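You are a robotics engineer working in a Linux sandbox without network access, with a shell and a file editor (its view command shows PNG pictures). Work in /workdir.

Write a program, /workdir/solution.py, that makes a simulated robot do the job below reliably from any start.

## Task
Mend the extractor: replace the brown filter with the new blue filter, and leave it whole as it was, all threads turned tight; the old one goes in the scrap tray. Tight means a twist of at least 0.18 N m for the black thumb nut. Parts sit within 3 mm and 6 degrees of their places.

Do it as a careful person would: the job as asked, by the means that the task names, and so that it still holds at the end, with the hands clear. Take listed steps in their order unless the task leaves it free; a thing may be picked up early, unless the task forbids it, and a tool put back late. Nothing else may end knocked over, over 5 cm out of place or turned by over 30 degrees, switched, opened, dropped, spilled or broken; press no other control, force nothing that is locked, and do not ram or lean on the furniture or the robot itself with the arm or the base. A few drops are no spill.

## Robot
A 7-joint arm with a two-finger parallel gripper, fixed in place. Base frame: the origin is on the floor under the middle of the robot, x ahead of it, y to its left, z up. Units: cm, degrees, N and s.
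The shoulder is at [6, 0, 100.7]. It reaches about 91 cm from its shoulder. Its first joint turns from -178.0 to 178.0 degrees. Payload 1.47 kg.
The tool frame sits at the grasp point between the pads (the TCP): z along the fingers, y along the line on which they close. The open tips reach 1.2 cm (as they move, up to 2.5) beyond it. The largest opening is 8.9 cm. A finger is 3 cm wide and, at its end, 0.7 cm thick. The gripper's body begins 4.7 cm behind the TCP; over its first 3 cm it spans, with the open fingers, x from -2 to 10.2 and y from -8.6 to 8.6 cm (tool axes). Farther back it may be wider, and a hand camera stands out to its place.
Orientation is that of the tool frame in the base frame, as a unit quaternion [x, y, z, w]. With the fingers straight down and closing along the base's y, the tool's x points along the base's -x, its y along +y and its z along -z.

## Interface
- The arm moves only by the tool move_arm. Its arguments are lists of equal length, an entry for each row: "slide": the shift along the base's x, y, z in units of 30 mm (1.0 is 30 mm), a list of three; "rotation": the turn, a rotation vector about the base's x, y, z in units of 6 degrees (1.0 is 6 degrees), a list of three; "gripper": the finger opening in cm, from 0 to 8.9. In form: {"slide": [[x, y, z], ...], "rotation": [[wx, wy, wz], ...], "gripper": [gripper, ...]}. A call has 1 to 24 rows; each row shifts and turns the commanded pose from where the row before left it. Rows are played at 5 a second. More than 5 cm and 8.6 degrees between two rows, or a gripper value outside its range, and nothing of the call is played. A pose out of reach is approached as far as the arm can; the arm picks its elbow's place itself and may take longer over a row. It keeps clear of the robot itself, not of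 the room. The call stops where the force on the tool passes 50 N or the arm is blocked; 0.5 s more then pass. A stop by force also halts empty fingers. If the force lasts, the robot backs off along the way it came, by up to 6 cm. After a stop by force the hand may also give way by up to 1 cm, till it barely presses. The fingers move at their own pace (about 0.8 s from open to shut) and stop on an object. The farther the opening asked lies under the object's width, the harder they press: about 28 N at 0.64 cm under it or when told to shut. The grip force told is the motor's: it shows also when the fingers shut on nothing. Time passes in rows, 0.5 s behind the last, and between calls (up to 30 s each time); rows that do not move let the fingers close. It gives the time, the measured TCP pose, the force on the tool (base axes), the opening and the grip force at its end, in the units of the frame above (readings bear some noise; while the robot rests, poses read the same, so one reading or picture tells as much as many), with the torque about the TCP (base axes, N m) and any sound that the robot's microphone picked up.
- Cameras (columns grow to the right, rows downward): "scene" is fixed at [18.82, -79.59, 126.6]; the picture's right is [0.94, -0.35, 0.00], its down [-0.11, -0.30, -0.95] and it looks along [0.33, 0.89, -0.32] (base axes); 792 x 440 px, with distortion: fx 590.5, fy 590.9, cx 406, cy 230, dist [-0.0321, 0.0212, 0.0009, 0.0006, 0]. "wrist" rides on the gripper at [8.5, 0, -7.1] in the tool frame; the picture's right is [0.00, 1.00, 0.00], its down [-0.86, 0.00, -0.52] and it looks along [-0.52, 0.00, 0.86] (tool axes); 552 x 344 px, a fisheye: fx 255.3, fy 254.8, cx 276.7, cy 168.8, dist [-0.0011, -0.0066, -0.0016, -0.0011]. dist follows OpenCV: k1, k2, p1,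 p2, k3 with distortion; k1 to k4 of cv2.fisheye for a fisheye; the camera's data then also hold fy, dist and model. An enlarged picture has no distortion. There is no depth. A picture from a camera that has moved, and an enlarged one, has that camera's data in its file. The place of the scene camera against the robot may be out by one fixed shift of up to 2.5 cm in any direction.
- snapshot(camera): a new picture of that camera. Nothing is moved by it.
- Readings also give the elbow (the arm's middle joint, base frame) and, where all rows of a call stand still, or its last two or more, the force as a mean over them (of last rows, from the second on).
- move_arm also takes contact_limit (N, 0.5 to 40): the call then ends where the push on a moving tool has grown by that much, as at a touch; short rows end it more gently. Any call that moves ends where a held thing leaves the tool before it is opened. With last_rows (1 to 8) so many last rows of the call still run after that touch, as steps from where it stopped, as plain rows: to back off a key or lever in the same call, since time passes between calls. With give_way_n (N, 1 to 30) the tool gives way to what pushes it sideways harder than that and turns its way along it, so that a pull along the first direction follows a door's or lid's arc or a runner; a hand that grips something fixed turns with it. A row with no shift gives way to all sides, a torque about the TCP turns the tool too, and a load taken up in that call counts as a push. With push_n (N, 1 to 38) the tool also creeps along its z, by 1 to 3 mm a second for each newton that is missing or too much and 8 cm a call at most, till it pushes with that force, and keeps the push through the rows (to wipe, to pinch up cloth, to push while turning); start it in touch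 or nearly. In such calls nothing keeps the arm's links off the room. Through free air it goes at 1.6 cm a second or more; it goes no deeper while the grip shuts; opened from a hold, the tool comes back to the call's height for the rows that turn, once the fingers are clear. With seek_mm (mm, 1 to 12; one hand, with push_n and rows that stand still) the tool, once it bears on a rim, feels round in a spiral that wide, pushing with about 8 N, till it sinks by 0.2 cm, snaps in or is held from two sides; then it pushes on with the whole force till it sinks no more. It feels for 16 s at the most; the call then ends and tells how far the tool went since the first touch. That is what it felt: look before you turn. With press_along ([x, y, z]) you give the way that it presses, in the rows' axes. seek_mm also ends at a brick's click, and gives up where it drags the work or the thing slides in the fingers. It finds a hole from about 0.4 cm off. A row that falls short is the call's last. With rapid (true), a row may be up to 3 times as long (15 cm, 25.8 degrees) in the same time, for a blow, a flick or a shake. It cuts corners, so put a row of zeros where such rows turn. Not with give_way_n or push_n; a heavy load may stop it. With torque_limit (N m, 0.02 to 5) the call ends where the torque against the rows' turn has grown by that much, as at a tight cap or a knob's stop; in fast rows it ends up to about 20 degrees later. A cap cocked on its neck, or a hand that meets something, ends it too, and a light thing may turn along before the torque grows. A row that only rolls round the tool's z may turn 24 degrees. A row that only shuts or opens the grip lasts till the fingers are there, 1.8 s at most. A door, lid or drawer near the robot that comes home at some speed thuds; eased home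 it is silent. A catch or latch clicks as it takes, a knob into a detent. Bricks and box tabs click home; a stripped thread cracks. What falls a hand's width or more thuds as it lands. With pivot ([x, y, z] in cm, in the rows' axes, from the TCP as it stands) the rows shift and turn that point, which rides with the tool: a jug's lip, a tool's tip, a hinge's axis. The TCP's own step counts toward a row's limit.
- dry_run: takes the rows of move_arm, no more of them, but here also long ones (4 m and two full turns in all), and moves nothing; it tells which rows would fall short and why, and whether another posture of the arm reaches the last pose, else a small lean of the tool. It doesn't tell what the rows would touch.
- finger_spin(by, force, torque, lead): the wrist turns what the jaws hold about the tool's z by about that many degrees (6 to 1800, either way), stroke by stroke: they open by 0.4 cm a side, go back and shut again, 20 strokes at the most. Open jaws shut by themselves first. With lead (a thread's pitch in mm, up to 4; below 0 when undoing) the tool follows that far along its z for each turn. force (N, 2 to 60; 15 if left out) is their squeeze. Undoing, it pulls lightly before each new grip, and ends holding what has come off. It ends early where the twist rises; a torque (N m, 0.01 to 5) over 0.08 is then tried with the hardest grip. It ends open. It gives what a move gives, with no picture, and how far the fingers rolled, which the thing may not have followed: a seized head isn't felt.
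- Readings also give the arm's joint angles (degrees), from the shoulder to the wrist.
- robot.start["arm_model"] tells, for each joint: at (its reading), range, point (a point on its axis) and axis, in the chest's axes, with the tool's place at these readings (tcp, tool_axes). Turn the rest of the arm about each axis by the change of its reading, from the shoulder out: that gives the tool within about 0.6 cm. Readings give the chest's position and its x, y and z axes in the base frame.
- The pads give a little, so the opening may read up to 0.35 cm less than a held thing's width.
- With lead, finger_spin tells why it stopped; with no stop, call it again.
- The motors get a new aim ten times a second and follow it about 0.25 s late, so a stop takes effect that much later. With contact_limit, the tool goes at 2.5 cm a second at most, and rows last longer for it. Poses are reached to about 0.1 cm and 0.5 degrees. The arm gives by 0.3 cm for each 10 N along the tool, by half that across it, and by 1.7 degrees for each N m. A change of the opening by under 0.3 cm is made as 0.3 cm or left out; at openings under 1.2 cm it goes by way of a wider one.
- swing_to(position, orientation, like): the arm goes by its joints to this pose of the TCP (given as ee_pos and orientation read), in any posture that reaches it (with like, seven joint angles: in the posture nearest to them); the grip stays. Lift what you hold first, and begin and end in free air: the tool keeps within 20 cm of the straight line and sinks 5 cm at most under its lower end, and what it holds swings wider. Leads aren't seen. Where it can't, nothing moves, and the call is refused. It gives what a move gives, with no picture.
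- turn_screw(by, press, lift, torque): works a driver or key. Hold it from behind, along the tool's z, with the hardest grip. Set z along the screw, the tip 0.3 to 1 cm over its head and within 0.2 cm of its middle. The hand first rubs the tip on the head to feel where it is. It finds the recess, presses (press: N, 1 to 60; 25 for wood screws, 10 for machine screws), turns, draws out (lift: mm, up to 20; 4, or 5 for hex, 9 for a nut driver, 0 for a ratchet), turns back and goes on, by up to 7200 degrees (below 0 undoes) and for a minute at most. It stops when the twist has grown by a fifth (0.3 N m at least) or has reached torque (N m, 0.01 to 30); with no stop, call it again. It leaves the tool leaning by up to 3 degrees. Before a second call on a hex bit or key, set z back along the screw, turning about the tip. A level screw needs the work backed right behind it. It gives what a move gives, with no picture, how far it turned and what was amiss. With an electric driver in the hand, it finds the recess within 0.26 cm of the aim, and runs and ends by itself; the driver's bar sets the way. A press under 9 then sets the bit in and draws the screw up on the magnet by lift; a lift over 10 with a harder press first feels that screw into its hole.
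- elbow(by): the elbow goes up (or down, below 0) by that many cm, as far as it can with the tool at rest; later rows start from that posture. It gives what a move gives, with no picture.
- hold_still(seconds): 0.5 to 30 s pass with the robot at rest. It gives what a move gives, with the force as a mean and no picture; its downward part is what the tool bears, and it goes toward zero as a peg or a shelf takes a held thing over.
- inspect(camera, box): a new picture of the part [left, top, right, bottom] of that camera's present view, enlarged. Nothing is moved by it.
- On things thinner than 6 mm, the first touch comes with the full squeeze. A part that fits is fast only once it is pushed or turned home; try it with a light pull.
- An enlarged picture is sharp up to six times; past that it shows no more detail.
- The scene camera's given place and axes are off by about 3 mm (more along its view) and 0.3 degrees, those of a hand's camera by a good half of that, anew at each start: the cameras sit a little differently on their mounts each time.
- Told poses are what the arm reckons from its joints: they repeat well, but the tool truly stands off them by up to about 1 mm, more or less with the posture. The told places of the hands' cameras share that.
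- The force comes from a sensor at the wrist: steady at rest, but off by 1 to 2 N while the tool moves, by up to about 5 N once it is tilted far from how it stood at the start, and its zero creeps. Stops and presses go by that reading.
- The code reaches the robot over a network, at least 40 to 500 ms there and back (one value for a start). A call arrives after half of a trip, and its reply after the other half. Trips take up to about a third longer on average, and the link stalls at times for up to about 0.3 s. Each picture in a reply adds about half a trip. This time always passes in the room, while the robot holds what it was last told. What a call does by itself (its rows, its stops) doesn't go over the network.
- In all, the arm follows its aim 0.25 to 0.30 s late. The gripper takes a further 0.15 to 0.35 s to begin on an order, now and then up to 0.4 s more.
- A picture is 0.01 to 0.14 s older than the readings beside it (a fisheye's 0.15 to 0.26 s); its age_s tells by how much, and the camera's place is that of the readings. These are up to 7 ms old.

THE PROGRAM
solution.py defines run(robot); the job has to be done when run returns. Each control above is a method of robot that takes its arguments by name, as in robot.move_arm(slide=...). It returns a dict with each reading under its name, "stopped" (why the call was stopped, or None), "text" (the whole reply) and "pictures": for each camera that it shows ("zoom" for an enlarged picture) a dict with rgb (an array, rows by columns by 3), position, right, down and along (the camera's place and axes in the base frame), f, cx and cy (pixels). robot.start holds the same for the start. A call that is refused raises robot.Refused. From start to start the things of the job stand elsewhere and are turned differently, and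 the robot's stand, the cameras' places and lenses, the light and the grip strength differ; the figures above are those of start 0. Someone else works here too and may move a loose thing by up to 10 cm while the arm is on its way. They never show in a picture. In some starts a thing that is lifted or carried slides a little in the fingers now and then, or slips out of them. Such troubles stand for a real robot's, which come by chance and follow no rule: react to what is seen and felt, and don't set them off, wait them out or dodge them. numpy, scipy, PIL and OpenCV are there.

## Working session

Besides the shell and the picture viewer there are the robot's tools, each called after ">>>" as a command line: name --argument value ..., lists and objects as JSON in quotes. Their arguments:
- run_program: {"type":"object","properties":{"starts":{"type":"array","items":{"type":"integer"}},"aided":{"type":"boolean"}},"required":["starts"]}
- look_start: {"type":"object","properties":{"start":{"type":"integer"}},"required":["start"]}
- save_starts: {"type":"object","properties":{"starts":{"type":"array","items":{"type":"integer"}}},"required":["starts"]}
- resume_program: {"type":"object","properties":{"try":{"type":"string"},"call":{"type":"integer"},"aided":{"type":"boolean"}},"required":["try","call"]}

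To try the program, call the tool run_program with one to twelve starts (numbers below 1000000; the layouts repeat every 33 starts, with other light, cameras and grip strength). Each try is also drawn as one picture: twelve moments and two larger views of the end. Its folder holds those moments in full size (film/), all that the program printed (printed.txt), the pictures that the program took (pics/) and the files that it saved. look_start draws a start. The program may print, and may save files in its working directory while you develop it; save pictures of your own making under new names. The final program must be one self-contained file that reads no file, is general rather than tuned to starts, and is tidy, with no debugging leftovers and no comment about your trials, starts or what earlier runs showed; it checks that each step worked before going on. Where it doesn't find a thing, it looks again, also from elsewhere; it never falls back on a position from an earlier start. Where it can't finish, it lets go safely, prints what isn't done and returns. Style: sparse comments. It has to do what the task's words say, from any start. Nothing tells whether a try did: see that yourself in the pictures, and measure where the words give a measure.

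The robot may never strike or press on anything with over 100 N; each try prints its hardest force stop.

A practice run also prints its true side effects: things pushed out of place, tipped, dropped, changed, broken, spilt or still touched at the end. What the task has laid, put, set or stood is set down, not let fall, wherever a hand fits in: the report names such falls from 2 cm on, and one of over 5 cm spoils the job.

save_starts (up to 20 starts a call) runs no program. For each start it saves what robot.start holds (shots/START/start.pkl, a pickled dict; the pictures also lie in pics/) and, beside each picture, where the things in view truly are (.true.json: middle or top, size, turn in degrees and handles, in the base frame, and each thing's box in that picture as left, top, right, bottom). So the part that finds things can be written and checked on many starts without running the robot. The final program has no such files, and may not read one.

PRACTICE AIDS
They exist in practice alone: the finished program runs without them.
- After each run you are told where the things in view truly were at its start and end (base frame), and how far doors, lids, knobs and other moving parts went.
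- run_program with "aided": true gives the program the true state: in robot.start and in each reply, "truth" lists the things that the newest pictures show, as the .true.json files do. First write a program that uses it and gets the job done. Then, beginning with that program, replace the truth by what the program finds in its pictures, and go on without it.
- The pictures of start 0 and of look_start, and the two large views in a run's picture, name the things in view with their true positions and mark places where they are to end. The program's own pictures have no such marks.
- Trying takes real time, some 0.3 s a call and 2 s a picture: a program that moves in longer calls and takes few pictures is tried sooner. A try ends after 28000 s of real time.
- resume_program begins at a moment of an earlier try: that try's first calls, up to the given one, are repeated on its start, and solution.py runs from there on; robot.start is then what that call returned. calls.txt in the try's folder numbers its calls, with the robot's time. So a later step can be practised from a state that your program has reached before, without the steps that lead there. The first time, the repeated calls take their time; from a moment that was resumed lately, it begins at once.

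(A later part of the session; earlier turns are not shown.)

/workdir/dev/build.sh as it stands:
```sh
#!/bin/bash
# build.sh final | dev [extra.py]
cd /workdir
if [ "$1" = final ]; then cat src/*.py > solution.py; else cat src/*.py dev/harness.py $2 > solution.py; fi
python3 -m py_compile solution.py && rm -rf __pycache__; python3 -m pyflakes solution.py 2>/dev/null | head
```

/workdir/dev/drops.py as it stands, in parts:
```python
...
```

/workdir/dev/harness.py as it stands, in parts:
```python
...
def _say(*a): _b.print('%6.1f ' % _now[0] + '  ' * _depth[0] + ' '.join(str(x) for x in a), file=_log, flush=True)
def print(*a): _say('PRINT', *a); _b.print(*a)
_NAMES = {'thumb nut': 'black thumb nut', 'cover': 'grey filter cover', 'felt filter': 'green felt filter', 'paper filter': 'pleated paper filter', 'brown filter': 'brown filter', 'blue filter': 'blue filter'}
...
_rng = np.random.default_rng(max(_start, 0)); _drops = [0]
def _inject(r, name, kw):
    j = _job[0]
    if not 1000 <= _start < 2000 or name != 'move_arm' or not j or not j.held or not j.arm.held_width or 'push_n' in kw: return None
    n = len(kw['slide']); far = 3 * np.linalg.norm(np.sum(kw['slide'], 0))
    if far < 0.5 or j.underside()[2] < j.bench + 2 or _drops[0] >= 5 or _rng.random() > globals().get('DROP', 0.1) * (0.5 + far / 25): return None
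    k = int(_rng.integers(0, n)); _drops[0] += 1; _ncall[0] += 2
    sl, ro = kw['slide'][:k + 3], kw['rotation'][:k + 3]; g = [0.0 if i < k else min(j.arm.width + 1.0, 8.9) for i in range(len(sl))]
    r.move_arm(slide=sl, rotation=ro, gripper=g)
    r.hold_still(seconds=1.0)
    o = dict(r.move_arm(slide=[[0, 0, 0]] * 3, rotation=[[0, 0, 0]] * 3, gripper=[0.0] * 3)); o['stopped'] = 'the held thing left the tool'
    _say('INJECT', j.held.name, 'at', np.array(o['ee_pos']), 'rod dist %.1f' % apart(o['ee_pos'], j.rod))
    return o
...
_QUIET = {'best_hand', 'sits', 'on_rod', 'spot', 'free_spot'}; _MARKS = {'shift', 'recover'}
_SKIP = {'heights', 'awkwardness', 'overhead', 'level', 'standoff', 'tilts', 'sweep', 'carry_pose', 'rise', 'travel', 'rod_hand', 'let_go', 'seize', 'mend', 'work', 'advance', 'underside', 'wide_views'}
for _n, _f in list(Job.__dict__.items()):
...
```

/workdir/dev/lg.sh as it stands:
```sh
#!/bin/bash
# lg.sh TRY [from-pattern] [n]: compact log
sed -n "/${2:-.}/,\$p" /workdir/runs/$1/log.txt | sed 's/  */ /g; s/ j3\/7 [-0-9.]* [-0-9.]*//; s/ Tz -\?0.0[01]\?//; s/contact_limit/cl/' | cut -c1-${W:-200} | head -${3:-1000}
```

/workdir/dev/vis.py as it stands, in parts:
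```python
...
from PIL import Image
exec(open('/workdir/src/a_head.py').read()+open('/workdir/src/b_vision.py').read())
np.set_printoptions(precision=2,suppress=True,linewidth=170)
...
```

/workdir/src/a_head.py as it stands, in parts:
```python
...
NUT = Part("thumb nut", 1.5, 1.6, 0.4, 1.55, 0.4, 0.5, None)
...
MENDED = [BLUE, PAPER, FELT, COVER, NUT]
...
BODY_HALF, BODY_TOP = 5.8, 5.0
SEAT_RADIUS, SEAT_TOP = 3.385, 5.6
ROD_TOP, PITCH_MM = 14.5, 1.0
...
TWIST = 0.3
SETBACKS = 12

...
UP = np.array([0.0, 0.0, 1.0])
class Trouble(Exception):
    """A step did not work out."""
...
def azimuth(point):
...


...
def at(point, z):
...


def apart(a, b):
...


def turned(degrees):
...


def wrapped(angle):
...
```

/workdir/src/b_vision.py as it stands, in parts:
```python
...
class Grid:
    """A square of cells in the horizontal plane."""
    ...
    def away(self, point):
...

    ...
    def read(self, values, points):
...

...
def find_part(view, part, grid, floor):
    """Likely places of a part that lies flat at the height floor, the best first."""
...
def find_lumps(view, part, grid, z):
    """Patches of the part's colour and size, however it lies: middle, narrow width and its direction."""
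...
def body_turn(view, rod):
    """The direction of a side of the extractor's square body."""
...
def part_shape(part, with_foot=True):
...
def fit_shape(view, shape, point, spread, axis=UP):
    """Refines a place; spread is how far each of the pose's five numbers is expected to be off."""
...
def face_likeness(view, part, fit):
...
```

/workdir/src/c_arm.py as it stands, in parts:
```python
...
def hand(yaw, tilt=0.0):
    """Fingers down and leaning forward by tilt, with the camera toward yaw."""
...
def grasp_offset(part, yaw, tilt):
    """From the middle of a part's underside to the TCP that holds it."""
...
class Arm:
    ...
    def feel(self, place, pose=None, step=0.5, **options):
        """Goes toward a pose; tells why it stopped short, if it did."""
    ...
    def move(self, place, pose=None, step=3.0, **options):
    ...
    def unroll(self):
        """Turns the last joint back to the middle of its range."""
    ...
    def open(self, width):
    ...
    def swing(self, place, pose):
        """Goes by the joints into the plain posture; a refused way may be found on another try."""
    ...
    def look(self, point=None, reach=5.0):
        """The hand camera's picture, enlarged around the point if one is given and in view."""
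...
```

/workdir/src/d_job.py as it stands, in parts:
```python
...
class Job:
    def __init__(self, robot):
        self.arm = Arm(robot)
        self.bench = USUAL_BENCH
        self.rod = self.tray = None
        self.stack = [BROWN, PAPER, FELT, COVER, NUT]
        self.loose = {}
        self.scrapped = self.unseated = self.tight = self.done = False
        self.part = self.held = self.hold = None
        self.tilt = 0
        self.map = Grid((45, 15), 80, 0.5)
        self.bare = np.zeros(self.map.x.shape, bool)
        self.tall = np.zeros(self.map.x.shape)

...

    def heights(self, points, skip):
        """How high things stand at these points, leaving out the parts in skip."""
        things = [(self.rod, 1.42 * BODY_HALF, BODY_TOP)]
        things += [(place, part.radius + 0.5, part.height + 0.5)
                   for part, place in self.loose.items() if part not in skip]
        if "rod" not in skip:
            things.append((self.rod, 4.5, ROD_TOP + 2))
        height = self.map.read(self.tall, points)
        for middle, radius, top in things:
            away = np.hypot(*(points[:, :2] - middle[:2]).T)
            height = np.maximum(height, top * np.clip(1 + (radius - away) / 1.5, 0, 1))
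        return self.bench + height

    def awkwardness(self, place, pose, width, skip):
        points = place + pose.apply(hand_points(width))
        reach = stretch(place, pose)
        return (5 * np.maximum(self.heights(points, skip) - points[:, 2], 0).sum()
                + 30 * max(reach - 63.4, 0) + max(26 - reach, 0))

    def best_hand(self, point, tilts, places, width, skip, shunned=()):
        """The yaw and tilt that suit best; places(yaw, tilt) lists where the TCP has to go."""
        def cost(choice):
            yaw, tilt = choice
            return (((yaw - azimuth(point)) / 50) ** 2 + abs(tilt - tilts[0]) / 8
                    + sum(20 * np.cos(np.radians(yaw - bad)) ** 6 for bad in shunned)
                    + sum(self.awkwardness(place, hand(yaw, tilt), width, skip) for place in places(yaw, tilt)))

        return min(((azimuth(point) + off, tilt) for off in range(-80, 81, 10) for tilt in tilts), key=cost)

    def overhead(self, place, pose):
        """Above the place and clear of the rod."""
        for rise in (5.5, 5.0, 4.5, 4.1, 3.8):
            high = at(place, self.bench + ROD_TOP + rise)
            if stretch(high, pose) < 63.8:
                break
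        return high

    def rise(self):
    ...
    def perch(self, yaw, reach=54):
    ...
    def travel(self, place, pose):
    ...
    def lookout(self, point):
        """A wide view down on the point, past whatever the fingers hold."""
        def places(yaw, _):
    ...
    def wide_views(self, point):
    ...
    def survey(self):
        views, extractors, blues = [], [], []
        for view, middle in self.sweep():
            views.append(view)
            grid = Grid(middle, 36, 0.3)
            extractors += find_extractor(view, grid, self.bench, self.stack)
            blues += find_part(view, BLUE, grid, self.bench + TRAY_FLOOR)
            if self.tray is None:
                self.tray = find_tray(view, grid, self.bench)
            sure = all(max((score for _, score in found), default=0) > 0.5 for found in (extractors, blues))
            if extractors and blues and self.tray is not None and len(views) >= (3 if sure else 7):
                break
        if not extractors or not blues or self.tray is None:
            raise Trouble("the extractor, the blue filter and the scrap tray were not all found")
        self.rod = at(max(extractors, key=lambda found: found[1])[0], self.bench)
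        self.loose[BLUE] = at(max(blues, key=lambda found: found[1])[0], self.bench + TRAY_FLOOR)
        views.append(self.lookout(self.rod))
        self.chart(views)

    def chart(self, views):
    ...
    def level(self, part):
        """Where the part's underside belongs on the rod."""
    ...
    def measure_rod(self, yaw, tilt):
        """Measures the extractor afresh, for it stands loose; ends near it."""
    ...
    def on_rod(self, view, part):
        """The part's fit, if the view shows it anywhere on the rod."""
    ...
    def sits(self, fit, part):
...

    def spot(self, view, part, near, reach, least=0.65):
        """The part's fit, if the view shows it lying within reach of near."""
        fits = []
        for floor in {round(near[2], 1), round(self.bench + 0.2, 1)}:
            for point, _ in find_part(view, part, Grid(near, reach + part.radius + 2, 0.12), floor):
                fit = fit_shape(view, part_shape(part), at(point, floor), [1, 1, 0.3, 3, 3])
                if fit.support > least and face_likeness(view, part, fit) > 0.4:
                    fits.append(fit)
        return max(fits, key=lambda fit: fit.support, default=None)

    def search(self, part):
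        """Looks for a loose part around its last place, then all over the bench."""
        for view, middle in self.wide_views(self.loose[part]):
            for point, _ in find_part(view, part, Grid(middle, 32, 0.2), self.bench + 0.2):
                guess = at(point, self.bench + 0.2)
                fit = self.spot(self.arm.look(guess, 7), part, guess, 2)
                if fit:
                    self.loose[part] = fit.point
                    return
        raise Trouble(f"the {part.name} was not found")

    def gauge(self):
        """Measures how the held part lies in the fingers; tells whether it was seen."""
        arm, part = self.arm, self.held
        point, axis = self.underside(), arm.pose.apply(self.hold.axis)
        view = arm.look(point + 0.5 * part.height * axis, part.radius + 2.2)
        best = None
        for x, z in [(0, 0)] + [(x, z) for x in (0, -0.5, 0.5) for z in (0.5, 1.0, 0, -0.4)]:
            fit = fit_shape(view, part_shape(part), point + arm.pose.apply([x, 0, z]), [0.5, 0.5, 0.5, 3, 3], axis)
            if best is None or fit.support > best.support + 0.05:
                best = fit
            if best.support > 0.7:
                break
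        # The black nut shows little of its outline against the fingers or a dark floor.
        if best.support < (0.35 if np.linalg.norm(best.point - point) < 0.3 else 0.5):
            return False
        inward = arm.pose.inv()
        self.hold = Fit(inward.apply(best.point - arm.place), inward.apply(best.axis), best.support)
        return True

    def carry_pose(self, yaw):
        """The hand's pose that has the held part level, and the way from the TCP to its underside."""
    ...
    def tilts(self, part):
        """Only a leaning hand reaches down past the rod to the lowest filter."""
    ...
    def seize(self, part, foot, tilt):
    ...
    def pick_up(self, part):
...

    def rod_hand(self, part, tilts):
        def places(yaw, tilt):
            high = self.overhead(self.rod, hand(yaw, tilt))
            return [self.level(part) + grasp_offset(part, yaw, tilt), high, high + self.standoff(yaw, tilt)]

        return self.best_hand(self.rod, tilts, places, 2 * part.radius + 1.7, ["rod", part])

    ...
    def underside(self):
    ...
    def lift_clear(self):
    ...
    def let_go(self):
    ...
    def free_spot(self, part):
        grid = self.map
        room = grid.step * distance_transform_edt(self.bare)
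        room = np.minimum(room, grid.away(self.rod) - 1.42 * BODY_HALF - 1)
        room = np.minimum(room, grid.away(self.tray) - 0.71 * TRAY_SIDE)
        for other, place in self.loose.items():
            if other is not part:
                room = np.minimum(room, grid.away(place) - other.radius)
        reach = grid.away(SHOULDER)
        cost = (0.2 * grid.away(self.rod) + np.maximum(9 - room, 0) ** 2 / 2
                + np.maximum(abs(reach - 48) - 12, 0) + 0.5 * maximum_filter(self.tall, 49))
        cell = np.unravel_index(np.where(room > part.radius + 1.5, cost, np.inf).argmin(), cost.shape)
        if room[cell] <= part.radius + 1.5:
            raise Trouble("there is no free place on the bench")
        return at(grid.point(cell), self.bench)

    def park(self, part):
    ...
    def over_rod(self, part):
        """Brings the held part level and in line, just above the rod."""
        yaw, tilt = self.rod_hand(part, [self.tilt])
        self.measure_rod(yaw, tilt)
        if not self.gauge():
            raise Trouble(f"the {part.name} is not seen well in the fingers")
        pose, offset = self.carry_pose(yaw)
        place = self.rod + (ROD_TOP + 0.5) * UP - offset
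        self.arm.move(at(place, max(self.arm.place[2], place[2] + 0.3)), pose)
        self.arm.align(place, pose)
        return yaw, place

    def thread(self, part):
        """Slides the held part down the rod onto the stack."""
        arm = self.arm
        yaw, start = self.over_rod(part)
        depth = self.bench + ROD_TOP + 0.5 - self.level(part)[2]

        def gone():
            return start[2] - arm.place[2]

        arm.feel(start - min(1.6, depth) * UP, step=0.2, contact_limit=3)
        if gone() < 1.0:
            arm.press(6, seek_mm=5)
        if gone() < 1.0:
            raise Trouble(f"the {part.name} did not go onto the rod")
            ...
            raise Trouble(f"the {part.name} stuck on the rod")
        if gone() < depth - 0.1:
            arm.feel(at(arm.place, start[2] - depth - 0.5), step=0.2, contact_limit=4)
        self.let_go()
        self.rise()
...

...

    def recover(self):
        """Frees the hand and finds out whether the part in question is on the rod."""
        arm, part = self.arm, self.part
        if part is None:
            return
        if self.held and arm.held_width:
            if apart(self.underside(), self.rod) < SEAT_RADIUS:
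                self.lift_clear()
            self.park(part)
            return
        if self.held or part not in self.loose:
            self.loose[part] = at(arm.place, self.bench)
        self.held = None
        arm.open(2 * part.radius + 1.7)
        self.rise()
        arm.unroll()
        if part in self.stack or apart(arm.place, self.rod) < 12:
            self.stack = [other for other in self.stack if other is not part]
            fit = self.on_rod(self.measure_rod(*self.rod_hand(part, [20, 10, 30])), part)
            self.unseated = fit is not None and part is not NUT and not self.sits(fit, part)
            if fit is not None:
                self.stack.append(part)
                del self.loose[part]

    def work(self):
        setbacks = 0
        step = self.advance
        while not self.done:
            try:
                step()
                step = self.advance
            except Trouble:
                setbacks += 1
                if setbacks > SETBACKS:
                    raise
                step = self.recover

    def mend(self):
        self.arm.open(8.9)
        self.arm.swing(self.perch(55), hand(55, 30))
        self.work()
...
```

View /workdir/v/a.png

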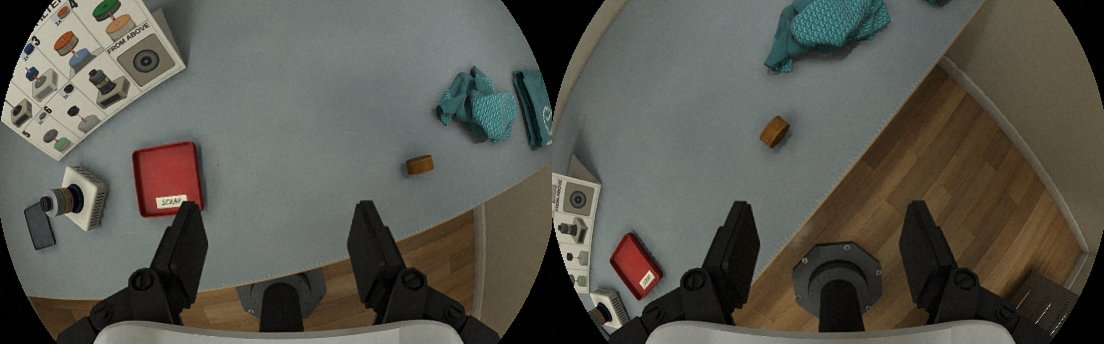

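```bash
cd /workdir && python3 - <<'E'
def rep(a,b,n=1):
    global s
    assert s.count(a)==n,(a,s.count(a))
    s=s.replace(a,b)
def between(a,b,new):
    global s
    i=s.index(a); j=s.index(b,i) if b else len(s)
    s=s[:i]+new+s[j:]
p='src/d_job.py'; s=open(p).read()
rep('''        self.rod = self.tray = None
''','''        self.rod = self.tray = None
        self.turn = 0.0
''')
between('    def heights(','    def awkwardness(','''    def heights(self, points, skip):
        """How high things stand at these points, leaving out the parts in skip."""
        from_rod = abs(turned(-self.turn * UP).apply(points - self.rod)[:, :2])
        things = [(from_rod.max(1) - BODY_HALF, BODY_TOP)]
        things += [(np.hypot(*(points - place)[:, :2].T) - part.radius - 0.5, part.height + 0.5)
                   for part, place in self.loose.items() if part not in skip]
        if "rod" not in skip:
            things.append((np.hypot(*from_rod.T) - 3.5, ROD_TOP + 2))
        height = self.map.read(self.tall, points)
        for outside, top in things:
            height = np.maximum(height, top * np.clip(1 - outside / 2, 0, 1))
        return self.bench + height

''')
between('    def best_hand(','    def overhead(','''    def best_hand(self, point, tilts, places, width, skip, shunned=(), yaws=None):
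        """The yaw and tilt that suit best; places(yaw, tilt) lists where the TCP has to go."""
        def cost(choice):
            yaw, tilt = choice
            return ((wrapped(yaw - azimuth(point)) / 50) ** 2 + abs(tilt - tilts[0]) / 8
                    + sum(20 * np.cos(np.radians(yaw - bad)) ** 6 for bad in shunned)
                    + sum(self.awkwardness(place, hand(yaw, tilt), width, skip) for place in places(yaw, tilt)))

        if yaws is None:
            yaws = azimuth(point) + np.arange(-150, 151, 10)
        return min(((yaw, tilt) for yaw in yaws for tilt in tilts
                    if tilt <= 15 or abs(wrapped(yaw - azimuth(point))) < 95), key=cost)

''')
rep('''        views.append(self.lookout(self.rod))
''','''        views.append(self.lookout(self.rod))
        self.turn = body_turn(views[-1], self.rod)
''')
between('    def spot(','    def gauge(','''    def spot(self, view, part, near, reach, least=0.65):
        """The part's fit, if the view shows it lying within reach of near."""
        fits = []
        for floor in {round(near[2], 1), round(self.bench + 0.2, 1)}:
            for point, _ in find_part(view, part, Grid(near, reach + part.radius + 2, 0.12), floor):
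                fit = fit_shape(view, part_shape(part), at(point, floor), [1, 1, 0.3, 3, 3])
                if fit.support > least and face_likeness(view, part, fit) > 0.4:
                    fits.append(fit)
        return max(fits, key=lambda fit: fit.support, default=None)

    def search(self, part):
        """Looks for a loose part around its last place, then all over the bench."""
        for view, middle in self.wide_views(self.loose[part]):
            grid, body = Grid(middle, 32, 0.2), Grid(self.rod, 9, 0.2)
            for area, floor in ((grid, 0.2), (body, BODY_TOP + 0.3), (body, self.level(part)[2] - self.bench)):
                for point, _ in find_part(view, part, area, self.bench + floor):
                    guess = at(point, self.bench + floor)
                    fit = self.spot(self.arm.look(guess, 7), part, guess, 2)
                    if fit and fit.axis[2] > 0.97 and apart(fit.point, self.rod) > part.radius:
                        self.loose[part] = fit.point
                        return
            for point, _, _ in find_lumps(view, part, grid, self.bench + part.height):
                if self.map.read(self.tall, point) < 5 and self.lay_flat(part, point):
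                    return
        raise Trouble(f"the {part.name} was not found")

''')
rep('''    def rod_hand(''','''    def lay_flat(self, part, near):
        """Takes a part that leans or stands on edge across its width, and lays it down in the open."""
        arm = self.arm
        floor = self.bench + BODY_TOP * (apart(near, self.rod) < BODY_HALF + 1)
        self.travel(at(near, self.bench + 26), hand(azimuth(near), 30))
        lumps = list(find_lumps(arm.look(at(near, floor), 9), part, Grid(near, 8, 0.1), floor + part.height))
        if not lumps:
            return False
        middle, narrow, turn = lumps[0]
        place, opening = at(middle, floor + 3), 2 * part.radius + 2.2
        yaws = [turn, turn + 180] if narrow < 1.85 * part.radius else None
        yaw, _ = self.best_hand(place, [0], lambda *_: [place], opening, [part], yaws=yaws)
        arm.open(opening)
        self.travel(place + 7 * UP, hand(yaw))
        if arm.feel(place, contact_limit=3.5):
            arm.move(arm.place + 0.7 * UP)
        self.seize(part, arm.place - grasp_offset(part, yaw, 0), 0)
        arm.move(arm.place + 4 * UP, step=1.5)
        spot = self.free_spot(part)
        # One that stood on edge is tipped well over before it is let go.
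        self.travel(spot + 8 * UP, hand(azimuth(spot), 45 if narrow < 1.7 * part.radius else 0))
        arm.feel(spot + UP, step=0.3, contact_limit=3)
        self.loose[part] = spot
        self.let_go()
        arm.move(arm.place + 6 * UP, step=1.5)
        return True

    def rod_hand(''')
rep('''            raise Trouble(f"the {part.name} is not seen well in the fingers")
        pose, offset = self.carry_pose(yaw)
''','''            raise Trouble(f"the {part.name} is not seen well in the fingers")
        pose, offset = self.carry_pose(yaw)
        lean = np.degrees((pose * hand(yaw, tilt).inv()).magnitude())
        if lean > 8 or (part is NUT and (lean > 4 or apart(offset, (0, 0)) > 0.35)):
            raise Trouble(f"the {part.name} has slid in the fingers")
''')
rep('''        if gone() < depth - 0.1:
            arm.feel(at(arm.place, start[2] - depth - 0.5), step=0.2, contact_limit=4)
''','''        if gone() < depth - 0.1 and not arm.feel(at(arm.place, start[2] - depth - 0.8), step=0.2, contact_limit=4):
            raise Trouble(f"the {part.name} found no seat")
''')
between('    def recover(',None,'''    def recover(self):
        """Frees the hand and finds out where the part in question is."""
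        arm, part = self.arm, self.part
        if part is None:
            return
        if self.held and arm.held_width:
            if apart(self.underside(), self.rod) < SEAT_RADIUS:
                self.lift_clear()
            self.park(part)
            return
        if self.held or part not in self.loose:
            self.loose[part] = at(arm.place, self.bench)
        self.held = None
        arm.open(2 * part.radius + 1.7)
        self.rise()
        arm.unroll()
        if part in self.stack or apart(arm.place, self.rod) < 12:
            self.stack = [other for other in self.stack if other is not part]
            fit = self.on_rod(self.measure_rod(*self.rod_hand(part, [20, 10, 30])), part)
            self.unseated = fit is not None and not self.sits(fit, part)
            if fit is not None:
                self.stack.append(part)
                del self.loose[part]
                return
        self.search(part)
        if self.loose[part][2] > self.bench + BODY_TOP - 1:
            self.pick_up(part)
            self.park(part)

    def mend(self):
        self.arm.open(8.9)
        self.arm.swing(self.perch(55), hand(55, 30))
        setbacks = 0
        step = self.advance
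        while not self.done:
            try:
                step()
                step = self.advance
            except Trouble:
                setbacks += 1
                if setbacks > SETBACKS:
                    raise
                step = self.recover

    def withdraw(self):
        """Lets go only once the held part bears on something, and gets the hand clear."""
        arm = self.arm
        if self.held and arm.held_width:
            try:
                self.recover()
            except Trouble:
                arm.held_width = None
                arm.feel(at(arm.place, self.bench), contact_limit=4)
        arm.open(max(arm.grip, arm.width + 1.5))
        self.rise()
        arm.feel(self.perch(azimuth(arm.place)), step=3.0)

    def left_to_do(self):
        left = [f"put the {part.name} in its place on the rod" for k, part in enumerate(MENDED)
                if self.stack[:k + 1] != MENDED[:k + 1] or (self.unseated and part is self.stack[-1])]
        return ["put the brown filter in the scrap tray"] * (not self.scrapped) + left + ["tighten the nut"] * (not self.tight)


def run(robot):
    job = Job(robot)
    try:
        job.mend()
        print("The blue filter is in, the nut is tight and the brown filter is in the scrap tray.")
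    except Trouble as trouble:
        print(f"Stopped, because {trouble}. Not done: {'; '.join(job.left_to_do())}.")
    try:
        job.withdraw()
    except Trouble as trouble:
        print(f"The hand may not be clear: {trouble}.")
''')
rep("cost = (0.2 * grid.away(self.rod)","cost = (0.15 * grid.away(self.rod)")
rep("np.maximum(abs(reach - 48) - 12, 0)","np.maximum(abs(reach - 50) - 12, 0)")
open(p,'w').write(s)
p='src/a_head.py'; s=open(p).read()
rep('SETBACKS = 12','SETBACKS = 10')
open(p,'w').write(s)
p='dev/harness.py'; s=open(p).read()
rep("'advance', 'underside', 'wide_views'}","'advance', 'underside', 'wide_views', 'perch'}")
rep("""    if far < 0.5 or j.underside()[2] < j.bench + 2 or _drops[0] >= 5 or _rng.random() > globals().get('DROP', 0.1) * (0.5 + far / 25): return None
    k = int(_rng.integers(0, n));""","""    if far < 0.5 or j.underside()[2] < j.bench + 2 or _drops[0] >= 4 or _rng.random() > (0.3 if far > 3 and np.hypot(*np.sum(kw['slide'], 0)[:2]) > 1 else 0.03): return None
    k = int(_rng.integers(0, n));""")
rep("def print(*a): _say('PRINT', *a); _b.print(*a)","def print(*a): _say('PRINT', *a); _b.print(*a) if not str(a[0]).startswith('The blue') else 0")
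open(p,'w').write(s)
E
dev/build.sh dev
```

```text
(no output)
```

>>> run_program --starts '[1004,1005,1006,1007,1008,1009,1010,1011]' --aided true

```text
start 1004: the program ran to its end; ended at 754 s after 292 calls; force stops 0; side effects: ex clogged was dropped, not set down; picture: runs/018_start1004/film.png
truly, at the start (base frame, cm): white fume extractor middle [61.8, 37.0, 81.3], turned -84.0 degrees; blue filter middle [52.3, 72.5, 75.7], turned -61.0 degrees; pleated paper filter middle [61.8, 37.0, 83.4], turned -84.0 degrees; green felt filter middle [61.8, 37.0, 85.4], turned -84.0 degrees; grey filter cover middle [61.8, 37.0, 86.7], turned -84.0 degrees; black thumb nut middle [61.8, 37.0, 88.1], turned -84.0 degrees; brown filter middle [61.8, 37.0, 80.9], turned -84.0 degrees; scrap tray top [51.3, 18.3, 74.4], turned -102.0 degrees
truly, at the end (base frame, cm): white fume extractor middle [62.2, 37.0, 81.3], turned -69.0 degrees; blue filter middle [52.3, 72.5, 75.7], turned -61.0 degrees; pleated paper filter middle [36.5, 28.8, 75.2], turned -62.0 degrees; green felt filter middle [67.4, 11.0, 74.8], turned -93.0 degrees; grey filter cover middle [45.0, 35.5, 74.5], turned -61.0 degrees; black thumb nut middle [46.5, 46.5, 74.8], turned 155.0 degrees; brown filter middle [51.2, 19.8, 75.7], turned 31.0 degrees; scrap tray top [51.3, 18.1, 74.4], turned -101.0 degrees; scrap tray middle [51.3, 18.1, 75.2], turned -101.0 degrees
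Stopped, because the part slipped out of the fingers. Not done: put the brown filter in the scrap tray; put the blue filter in its place on the rod; put the paper filter in its place on the rod; put the felt filter in its place on the rod; put the cover in its place on the rod; put the thumb nut in its place on the rod; tighten the nut.
1004 calls 292 sim 754.0 done False troubles 11 ['749:the part slipped out of the fingers']

start 1005: the program ran to its end; ended at 988 s after 388 calls; force stops 0; side effects: none; picture: runs/018_start1005/film.png
truly, at the start (base frame, cm): white fume extractor middle [51.6, 19.7, 81.3], turned -68.0 degrees; blue filter middle [51.0, 54.2, 75.7], turned -115.0 degrees; pleated paper filter middle [51.6, 19.7, 83.4], turned -68.0 degrees; green felt filter middle [51.6, 19.7, 85.4], turned -68.0 degrees; grey filter cover middle [51.6, 19.7, 86.7], turned -68.0 degrees; black thumb nut middle [51.6, 19.7, 88.1], turned -68.0 degrees; brown filter middle [51.6, 19.7, 80.9], turned -68.0 degrees; scrap tray top [53.3, -1.2, 74.4], turned -99.0 degrees; spares tray middle [51.0, 54.2, 74.6], turned -115.0 degrees
truly, at the end (base frame, cm): white fume extractor middle [51.6, 19.6, 81.3], turned -67.0 degrees; blue filter middle [51.6, 19.6, 80.9], turned 97.0 degrees; pleated paper filter middle [51.7, 19.7, 83.4], turned -77.0 degrees; green felt filter middle [51.6, 19.7, 85.4], turned -67.0 degrees; grey filter cover middle [51.7, 19.7, 86.7], turned -63.0 degrees; black thumb nut middle [51.6, 19.6, 88.1], turned -172.0 degrees; brown filter middle [55.2, 0.2, 75.7], turned 4.0 degrees; scrap tray top [55.2, 0.1, 74.4], turned -84.0 degrees; scrap tray middle [55.2, 0.1, 75.2], turned -84.0 degrees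; extractor leaflet middle [80.8, 16.7, 87.3], turned -72.0 degrees
1005 calls 388 sim 987.9 done True troubles 10 ['621:the part slipped out of the fingers']

start 1006: the program ran to its end; ended at 780 s after 426 calls; force stops 0; side effects: ex clogged was dropped, not set down; picture: runs/018_start1006/film.png
truly, at the start (base frame, cm): white fume extractor middle [54.9, 27.6, 81.3], turned -148.0 degrees; blue filter middle [53.9, 57.0, 75.7], turned -70.0 degrees; pleated paper filter middle [54.9, 27.6, 83.4], turned -148.0 degrees; green felt filter middle [54.9, 27.6, 85.4], turned -148.0 degrees; grey filter cover middle [54.9, 27.6, 86.7], turned -148.0 degrees; black thumb nut middle [54.9, 27.6, 88.1], turned -148.0 degrees; brown filter middle [54.9, 27.6, 80.9], turned -148.0 degrees; scrap tray top [51.7, 6.0, 74.4], turned -102.0 degrees
truly, at the end (base frame, cm): white fume extractor middle [54.9, 27.6, 81.3], turned -148.0 degrees; blue filter middle [53.9, 57.0, 75.7], turned -70.0 degrees; pleated paper filter middle [39.9, 19.4, 75.2], turned -146.0 degrees; green felt filter middle [64.4, -21.8, 74.8], turned -174.0 degrees; grey filter cover middle [66.5, -7.4, 74.5], turned 175.0 degrees; black thumb nut middle [61.9, 5.9, 74.8], turned 18.0 degrees; brown filter middle [6.5, 15.8, 7.3], turned -25.0 degrees; scrap tray top [51.7, 6.0, 74.4], turned -102.0 degrees
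Stopped, because the brown filter was not found. Not done: put the brown filter in the scrap tray; put the blue filter in its place on the rod; put the paper filter in its place on the rod; put the felt filter in its place on the rod; put the cover in its place on the rod; put the thumb nut in its place on the rod; tighten the nut.
1006 calls 426 sim 780.0 done False troubles 11 ['776:the brown filter was not found']

start 1007: the program ran to its end; ended at 1039 s after 390 calls; force stops 0; side effects: ex clogged was dropped, not set down; picture: runs/018_start1007/film.png
truly, at the start (base frame, cm): white fume extractor middle [58.4, 39.8, 81.3], turned -50.0 degrees; blue filter middle [55.8, 66.0, 75.7], turned -104.0 degrees; pleated paper filter middle [58.4, 39.8, 83.4], turned -50.0 degrees; green felt filter middle [58.4, 39.8, 85.4], turned -50.0 degrees; grey filter cover middle [58.4, 39.8, 86.7], turned -50.0 degrees; black thumb nut middle [58.4, 39.8, 88.1], turned -50.0 degrees; brown filter middle [58.4, 39.8, 80.9], turned -50.0 degrees; scrap tray top [57.4, 14.0, 74.4], turned -126.0 degrees; scrap tray middle [57.4, 14.0, 75.2], turned -126.0 degrees
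truly, at the end (base frame, cm): white fume extractor middle [58.4, 39.8, 81.3], turned -50.0 degrees; blue filter middle [58.4, 39.8, 80.9], turned -153.0 degrees; pleated paper filter middle [58.4, 39.8, 83.4], turned -53.0 degrees; green felt filter middle [58.4, 39.8, 85.4], turned -50.0 degrees; grey filter cover middle [58.4, 39.8, 86.7], turned -50.0 degrees; black thumb nut middle [58.4, 39.8, 88.1], turned -89.0 degrees; brown filter middle [57.4, 14.2, 75.7], turned -3.0 degrees; scrap tray top [57.4, 14.0, 74.4], turned -126.0 degrees; scrap tray middle [57.4, 14.0, 75.2], turned -126.0 degrees; extractor leaflet middle [84.7, 30.7, 87.3], turned -81.0 degrees
1007 calls 390 sim 1038.7 done True troubles 8 ['603:the fingers closed to 5.92 cm instead of 5.5']

start 1008: the program ran to its end; ended at 745 s after 738 calls; force stops 0; side effects: none; picture: runs/018_start1008/film.png
truly, at the start (base frame, cm): white fume extractor middle [47.3, 30.9, 81.3], turned -111.0 degrees; blue filter middle [49.9, 60.4, 75.7], turned -116.0 degrees; pleated paper filter middle [47.3, 30.9, 83.4], turned -111.0 degrees; green felt filter middle [47.3, 30.9, 85.4], turned -111.0 degrees; grey filter cover middle [47.3, 30.9, 86.7], turned -111.0 degrees; black thumb nut middle [47.3, 30.9, 88.1], turned -111.0 degrees; brown filter middle [47.3, 30.9, 80.9], turned -111.0 degrees; scrap tray top [52.6, 11.1, 74.4], turned -79.0 degrees; scrap tray middle [52.6, 11.1, 75.2], turned -79.0 degrees
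truly, at the end (base frame, cm): white fume extractor middle [47.3, 30.9, 81.3], turned -111.0 degrees; blue filter middle [49.9, 60.4, 75.7], turned -116.0 degrees; pleated paper filter middle [47.3, 30.9, 83.4], turned -111.0 degrees; green felt filter middle [47.3, 30.9, 85.4], turned -111.0 degrees; grey filter cover middle [47.3, 30.9, 86.7], turned -111.0 degrees; black thumb nut middle [45.7, 36.0, 79.8], turned 80.0 degrees; brown filter middle [47.3, 30.9, 80.9], turned -111.0 degrees; scrap tray top [52.6, 11.1, 74.4], turned -79.0 degrees
Stopped, because the fingers closed to 0.0 cm instead of 2.9. Not done: put the brown filter in the scrap tray; put the blue filter in its place on the rod; put the paper filter in its place on the rod; put the felt filter in its place on the rod; put the cover in its place on the rod; put the thumb nut in its place on the rod; tighten the nut.
1008 calls 738 sim 744.7 done False troubles 11 ['738:the fingers closed to 0.0 cm instead of 2.9']

start 1009: the program ran to its end; ended at 2443 s after 1343 calls; force stops 0; side effects: none; picture: runs/018_start1009/film.png
truly, at the start (base frame, cm): white fume extractor middle [61.3, 31.5, 81.3], turned -116.0 degrees; blue filter middle [53.8, 56.9, 75.7], turned -107.0 degrees; pleated paper filter middle [61.3, 31.5, 83.4], turned -116.0 degrees; green felt filter middle [61.3, 31.5, 85.4], turned -116.0 degrees; grey filter cover middle [61.3, 31.5, 86.7], turned -116.0 degrees; black thumb nut middle [61.3, 31.5, 88.1], turned -116.0 degrees; brown filter middle [61.3, 31.5, 80.9], turned -116.0 degrees; scrap tray top [54.8, 5.6, 74.4], turned -96.0 degrees
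truly, at the end (base frame, cm): 
Stopped, because the fingers did not get round the thumb nut. Not done: put the thumb nut in its place on the rod; tighten the nut.
1009 calls 1343 sim 2443.2 done False troubles 11 ['2436:the fingers did not get round the thumb nut']

start 1010: the program ran to its end; ended at 886 s after 462 calls; force stops 0; side effects: ex clogged was dropped, not set down; picture: runs/018_start1010/film.png
truly, at the start (base frame, cm): white fume extractor middle [57.2, 21.0, 81.3], turned -156.0 degrees; blue filter middle [52.5, 51.9, 75.7], turned -110.0 degrees; pleated paper filter middle [57.2, 21.0, 83.4], turned -156.0 degrees; green felt filter middle [57.2, 21.0, 85.4], turned -156.0 degrees; grey filter cover middle [57.2, 21.0, 86.7], turned -156.0 degrees; black thumb nut middle [57.2, 21.0, 88.1], turned -156.0 degrees; brown filter middle [57.2, 21.0, 80.9], turned -156.0 degrees; scrap tray top [51.6, 3.7, 74.4], turned -87.0 degrees; spares tray middle [52.5, 51.9, 74.6], turned -110.0 degrees
truly, at the end (base frame, cm): white fume extractor middle [57.2, 21.0, 81.3], turned -156.0 degrees; blue filter middle [52.5, 51.9, 75.7], turned -110.0 degrees; green felt filter middle [62.6, -10.8, 74.8], turned 173.0 degrees; grey filter cover middle [49.8, 40.1, 74.5], turned -134.0 degrees; black thumb nut middle [39.5, 18.0, 74.8], turned 29.0 degrees; brown filter middle [20.7, 0.9, 5.9], turned -88.0 degrees; scrap tray top [51.6, 3.7, 74.4], turned -87.0 degrees
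Stopped, because the brown filter was not found. Not done: put the brown filter in the scrap tray; put the blue filter in its place on the rod; put the paper filter in its place on the rod; put the felt filter in its place on the rod; put the cover in its place on the rod; put the thumb nut in its place on the rod; tighten the nut.
1010 calls 462 sim 885.4 done False troubles 11 ['881:the brown filter was not found']

start 1011: the program ran to its end; ended at 542 s after 197 calls; force stops 0; side effects: ex lid on the floor; picture: runs/018_start1011/film.png
truly, at the start (base frame, cm): white fume extractor middle [61.3, 28.9, 81.3], turned -71.0 degrees; blue filter middle [58.9, 52.6, 75.7], turned -125.0 degrees; pleated paper filter middle [61.3, 28.9, 83.4], turned -71.0 degrees; green felt filter middle [61.3, 28.9, 85.4], turned -71.0 degrees; grey filter cover middle [61.3, 28.9, 86.7], turned -71.0 degrees; black thumb nut middle [61.3, 28.9, 88.1], turned -71.0 degrees; brown filter middle [61.3, 28.9, 80.9], turned -71.0 degrees; scrap tray top [60.6, 3.5, 74.4], turned -110.0 degrees; scrap tray middle [60.6, 3.5, 75.2], turned -110.0 degrees
truly, at the end (base frame, cm): white fume extractor middle [61.3, 28.9, 81.3], turned -71.0 degrees; blue filter middle [58.9, 52.6, 75.7], turned -125.0 degrees; pleated paper filter middle [61.3, 28.9, 83.4], turned -71.0 degrees; green felt filter middle [61.3, 28.9, 85.4], turned -71.0 degrees; black thumb nut middle [50.2, 16.3, 74.8], turned -82.0 degrees; brown filter middle [61.3, 28.9, 80.9], turned -71.0 degrees; scrap tray top [60.6, 3.5, 74.4], turned -110.0 degrees; scrap tray middle [60.6, 3.5, 75.2], turned -110.0 degrees; extractor leaflet middle [88.1, 20.3, 87.3], turned -89.0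 degrees
Stopped, because the fingers closed to 0.0 cm instead of 5.7. Not done: put the brown filter in the scrap tray; put the blue filter in its place on the rod; put the paper filter in its place on the rod; put the felt filter in its place on the rod; put the cover in its place on the rod; put the thumb nut in its place on the rod; tighten the nut.
1011 calls 197 sim 541.4 done False troubles 11 ['534:the fingers closed to 0.0 cm instead of 5.7']
```

```bash
cd /workdir && python3 dev/drops.py 018 | cut -c1-130
```

```text
== 018_start1004 swings 1
  239.0 thumb nut  0.0 -> [61.8 37. 88.7] yaw 90.0 tilt 0
  457.6 brown filter  11.5 -> [40.1 39.3 75.3] yaw 95.0 tilt 180
  496.7 brown filter  28.8 -> [36.8 22.8 76.4] yaw 75.0 tilt 154
      525.6 lay_flat the fingers closed to 6.0 cm instead of 5.5
      549.6 lay_flat the fingers closed to 5.97 cm instead of 5.5
      596.0 lay_flat the fingers closed to 5.92 cm instead of 5.5
      666.8 lay_flat the fingers closed to 5.89 cm instead of 5.5
  742.6 brown filter  21.8 -> [51.2 19.8 75.7] yaw 31.0 tilt 180
== 018_start1005 swings 1
  236.1 thumb nut  15.6 -> [39.9 41.3 74.8] yaw -108.0 tilt 0
  259.1 cover  17.8 -> [49.5 37.6 74.5] yaw -47.0 tilt 0
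  358.3 brown filter  14.5 -> [50.6 4.4 77. ] yaw -98.0 tilt 33
      383.8 lay_flat the fingers closed to 6.03 cm instead of 5.5
      403.9 lay_flat the fingers closed to 6.01 cm instead of 5.5
      424.5 lay_flat the fingers closed to 5.96 cm instead of 5.5
      450.3 lay_flat the fingers closed to 5.92 cm instead of 5.5
      475.7 lay_flat the fingers closed to 5.88 cm instead of 5.5
      500.3 lay_flat the fingers closed to 2.88 cm instead of 5.5
  613.5 blue filter  7.3 -> [39.4 11.1 75.3] yaw 52.0 tilt 0
== 018_start1006 swings 1
  224.2 thumb nut  22.7 -> [61.9 5.9 74.8] yaw 18.0 tilt 0
  284.1 felt filter  20.4 -> [58.4 11.2 77.3] yaw -163.0 tilt 0
  314.4 felt filter  49.6 -> [ 64.4 -21.8 74.8] yaw -174.0 tilt 0
  387.4 brown filter  15.7 -> [ 6.5 15.8 7.3] yaw -25.0 tilt 90
      448.5 search the brown filter was not found
== 018_start1007 swings 1
      284.6 set_down the part slipped out of the fingers
  385.9 brown filter  25.1 -> [68.4 4. 75.3] yaw 88.0 tilt 180
  417.7 brown filter  30.2 -> [45.1 -0.2 75.3] yaw -92.0 tilt 0
  449.6 brown filter  26.8 -> [43.7 15.2 75.3] yaw -46.0 tilt 0
  525.5 blue filter  7.2 -> [44.3 31.8 76.4] yaw -98.0 tilt 153
      556.6 lay_flat the fingers closed to 5.96 cm instead of 5.5
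      603.8 lay_flat the fingers closed to 5.92 cm instead of 5.5
== 018_start1008 swings 4
  242.3 thumb nut  8.4 -> [45.7 36. 79.8] yaw 80.0 tilt 180
      316.0 search the thumb nut was not found
      405.3 lay_flat the hand did not get to [ 89.2  27.4 100.1]: out of reach
      472.7 search the thumb nut was not found
      528.7 lay_flat the hand did not get to [ 92.7  23.3 100.1]: out of reach
      564.8 lay_flat the fingers closed to 0.0 cm instead of 2.9
      635.6 search the thumb nut was not found
      670.7 lay_flat the fingers closed to 0.0 cm instead of 2.9
      701.3 lay_flat the hand did not get to [ 92.6  26.8 100.1]: out of reach
      738.4 lay_flat the fingers closed to 0.0 cm instead of 2.9
== 018_start1009 swings 1
  240.5 thumb nut  21.1 -> [45.5 27.1 74.8] yaw 115.0 tilt 180
  279.3 thumb nut  21.1 -> [42.9 20.8 74.8] yaw 107.0 tilt 180
  341.5 cover  11.5 -> [35.3 29. 74.5] yaw -67.0 tilt 0
  382.0 felt filter  15.2 -> [51.4 19.9 74.8] yaw -132.0 tilt 0
      882.2 pick_up the fingers did not get round the thumb nut
== 018_start1010 swings 1
  265.2 cover  7.8 -> [49.8 40.1 74.5] yaw -134.0 tilt 0
  296.5 felt filter  35.7 -> [ 62.6 -10.8 74.8] yaw 173.0 tilt 0
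  380.8 brown filter  18.0 -> [51.3 2.7 75.7] yaw -172.0 tilt 0
  416.7 brown filter  17.4 -> [20.7 0.9 5.9] yaw -88.0 tilt 180
      488.0 search the brown filter was not found
== 018_start1011 swings 1
  244.7 thumb nut  18.0 -> [50.2 16.3 74.8] yaw -82.0 tilt 0
      274.4 set_down the part slipped out of the fingers
      298.4 lay_flat the fingers closed to 0.0 cm instead of 5.7
```

```bash
cd /workdir && for t in 018_start1011 018_start1007; do grep -n 'TROUBLE in set_down the part' runs/$t/log.txt | head -3; done; W=190 dev/lg.sh 018_start1011 '> park cover' 50; echo ....; grep -n '^ *284.6 .*TROUBLE' -B14 runs/018_start1007/log.txt | cut -c1-190 | sed 's/  */ /g'
```

```text
96: 250.8     ! TROUBLE in set_down the part slipped out of the fingers
146: 274.4     ! TROUBLE in set_down the part slipped out of the fingers
160: 284.6     ! TROUBLE in set_down the part slipped out of the fingers
330: 391.6     ! TROUBLE in set_down the part slipped out of the fingers
 270.3 > park cover
 270.3 < free_spot [44. 24.5 74.12] 
 270.3 > set_down [44. 24.5 74.12]
 270.3 < best_hand [32.81 0] 
 272.3 #48 move [61.26 28.82 94.19] y28 t0.2 F [0.0, -0.3, -0.6] w 5.73 
 272.3 TRUE grey filter cover [61.2 29. 92.1] yaw -71.0 tilt 0
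 274.4 #49 move [48.46 25.52 94.04] y31 t-0.4 F [0.1, -0.1, -0.4]2 w 0.0 STOP row 5: the held thing left the tool
 274.4 TRUE grey filter cover [33.8 32.1 74.5] yaw 39.0 tilt 13
 274.4 ! TROUBLE in set_down the part slipped out of the fingers
 274.4 > recover
 276.5 #50 move [48.45 25.51 94.04] y31 t-0.2 F [0.0, -0.2, -0.1] w 7.49 
 276.5 TRUE grey filter cover [-3.8 26.9 0.6] yaw -179.0 tilt 180
 276.5 > search cover
 276.5 > lookout [48.46 25.52 74.12]
 278.6 #51 move [ 43.32 22.44 107.17] y31 t29.9 F [0.0, 0.0, -0.7] w 7.49 
 278.6 #52 snapshot {}
 278.6 < find_part [[[53.46 51.32] 0.41] [[28.26 14.92] 0.40] [[31.46 9.72] 0.40]] 
 278.6 #53 inspect {'box': [140, 29, 205, 95]}
 278.6 < find_part [[[53.46 51.2 ] 0.38]] 
 278.6 < fit_shape Fit([53.52 51.22 74.28] lean 0.4 sup 0.19) 
 278.6 #54 inspect {'box': [229, 238, 305, 314]}
 278.6 < find_part [[[28.26 14.8 ] 0.34]] 
 278.6 < fit_shape Fit([27.87 14.72 74.31] lean 0.1 sup 0.19) 
 278.6 #55 inspect {'box': [262, 238, 338, 313]}
 278.6 < find_part [[[31.58 9.6 ] 0.36]] 
 278.6 < fit_shape Fit([31.66 9.66 74.27] lean 0.5 sup 0.18) 
 278.6 < find_part [] 
 278.6 < find_part [] 
 278.6 > lay_flat cover [56.35 5.55]
 283.4 #56 move [ 56.39 5.46 100.12] y6 t29.9 F [0.1, 0.0, -0.2]2 w 7.49 
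 283.4 #57 inspect {'box': [212, 129, 336, 253]}
 283.4 < best_hand [339.83 0] 
 285.5 #58 move [ 56.37 5.5 100.13] y6 t29.9 F [0.0, 0.0, -0.2] w 8.0 
 287.6 #59 move [56.47 5. 94.04] y-20 t0.3 F [0.2, -0.1, -0.2]2 w 8.0 
 289.4 #60 move [56.56 4.95 87.2 ] y-20 t-0.0 F [0.1, -0.1, -0.2] w 8.0 
 291.7 #61 move {'cl': 6} [56.5 4.94 84.13] y-20 t-0.1 F [0.3, 0.1, 0.0]2 w 8.0 
 295.7 #62 move {'cl': 3.5} [56.52 5.01 77.05] y-20 t-0.0 F [0.4, 0.3, 0.0]2 w 8.0 
 298.4 #63 move [56.51 5. 77.07] y-20 t-0.0 F [0.2, 0.1, -0.1]2 w 0.0 
 298.4 ! TROUBLE in lay_flat the fingers closed to 0.0 cm instead of 5.7
 298.4 > recover
 300.5 #64 move [56.51 5.01 77.07] y-20 t-0.0 F [0.2, 0.2, -0.1] w 7.44 
 303.3 #65 move [56.51 5.01 94.06] y-20 t-0.0 F [0.2, 0.1, -0.1] w 7.44 
 304.7 #66 move [56.51 5.03 94.03] y6 t-0.1 F [-0.2, 0.0, -0.1] w 7.44 
 304.7 > search cover
 304.7 > lookout [48.46 25.52 74.12]
 307.6 #67 move [ 43.23 22.39 107.15] y31 t30.1 F [-0.3, 0.0, -0.3] w 7.44 
 307.6 #68 snapshot {}
 307.6 < find_part [[[53.26 51.32] 0.42] [[28.26 14.72] 0.42] [[31.46 9.72] 0.40]] 
 307.6 #69 inspect {'box': [138, 30, 204, 96]}
 307.6 < find_part [[[53.5 51.2] 0.38]] 
....
146- 273.9 TRUE grey filter cover [58.5 39.7 92.2] yaw -50.0 tilt 0
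147- 276.6 #49 move [41.98 20.62 94.03] y30 t-0.2 F [0.1, 0.1, -0.3] Tz -0.01 w 5.8 j3/7 8.1 -0.6 
148- 276.6 TRUE grey filter cover [41.9 20.5 92.2] yaw -58.0 tilt 1
149- 278.3 #50 move [41.97 20.65 87.16] y30 t0.2 F [-0.2, 0.0, -0.3] Tz -0.01 w 5.8 j3/7 8.4 -0.3 
150- 278.3 TRUE grey filter cover [41.9 20.6 85.3] yaw -58.0 tilt 0
151- 281.9 #51 move {'contact_limit': 6} [42.02 20.58 80.38] y30 t0.2 F [0.1, 0.1, 0.0] Tz -0.01 w 5.8 j3/7 8.3 1.3 
152- 281.9 TRUE grey filter cover [41.9 20.5 78.5] yaw -58.0 tilt 0
153- 281.9 > gauge
154- 281.9 #52 inspect {'box': [174, 121, 385, 331]}
155- 281.9 < fit_shape Fit([42.03 20.53 78.03] lean 0.8 sup 0.95) 
156- 281.9 < gauge True 
157- 281.9 hold [-0.02 0.05 2.35] [ 0.02 0.01 -1. ] world [42.03 20.53 78.03]
158- 284.6 #53 move {'contact_limit': 4} [42.21 20.64 77.58] y29 t0.1 F [-1.1, -0.9, 6.5] Tz -0.01 w 0.48 j3/7 7.8 2.7 STOP row 8: the held thing left the tool
159- 284.6 TRUE grey filter cover [41.5 21.7 74.5] yaw -53.0 tilt 0
160: 284.6 ! TROUBLE in set_down the part slipped out of the fingers
```

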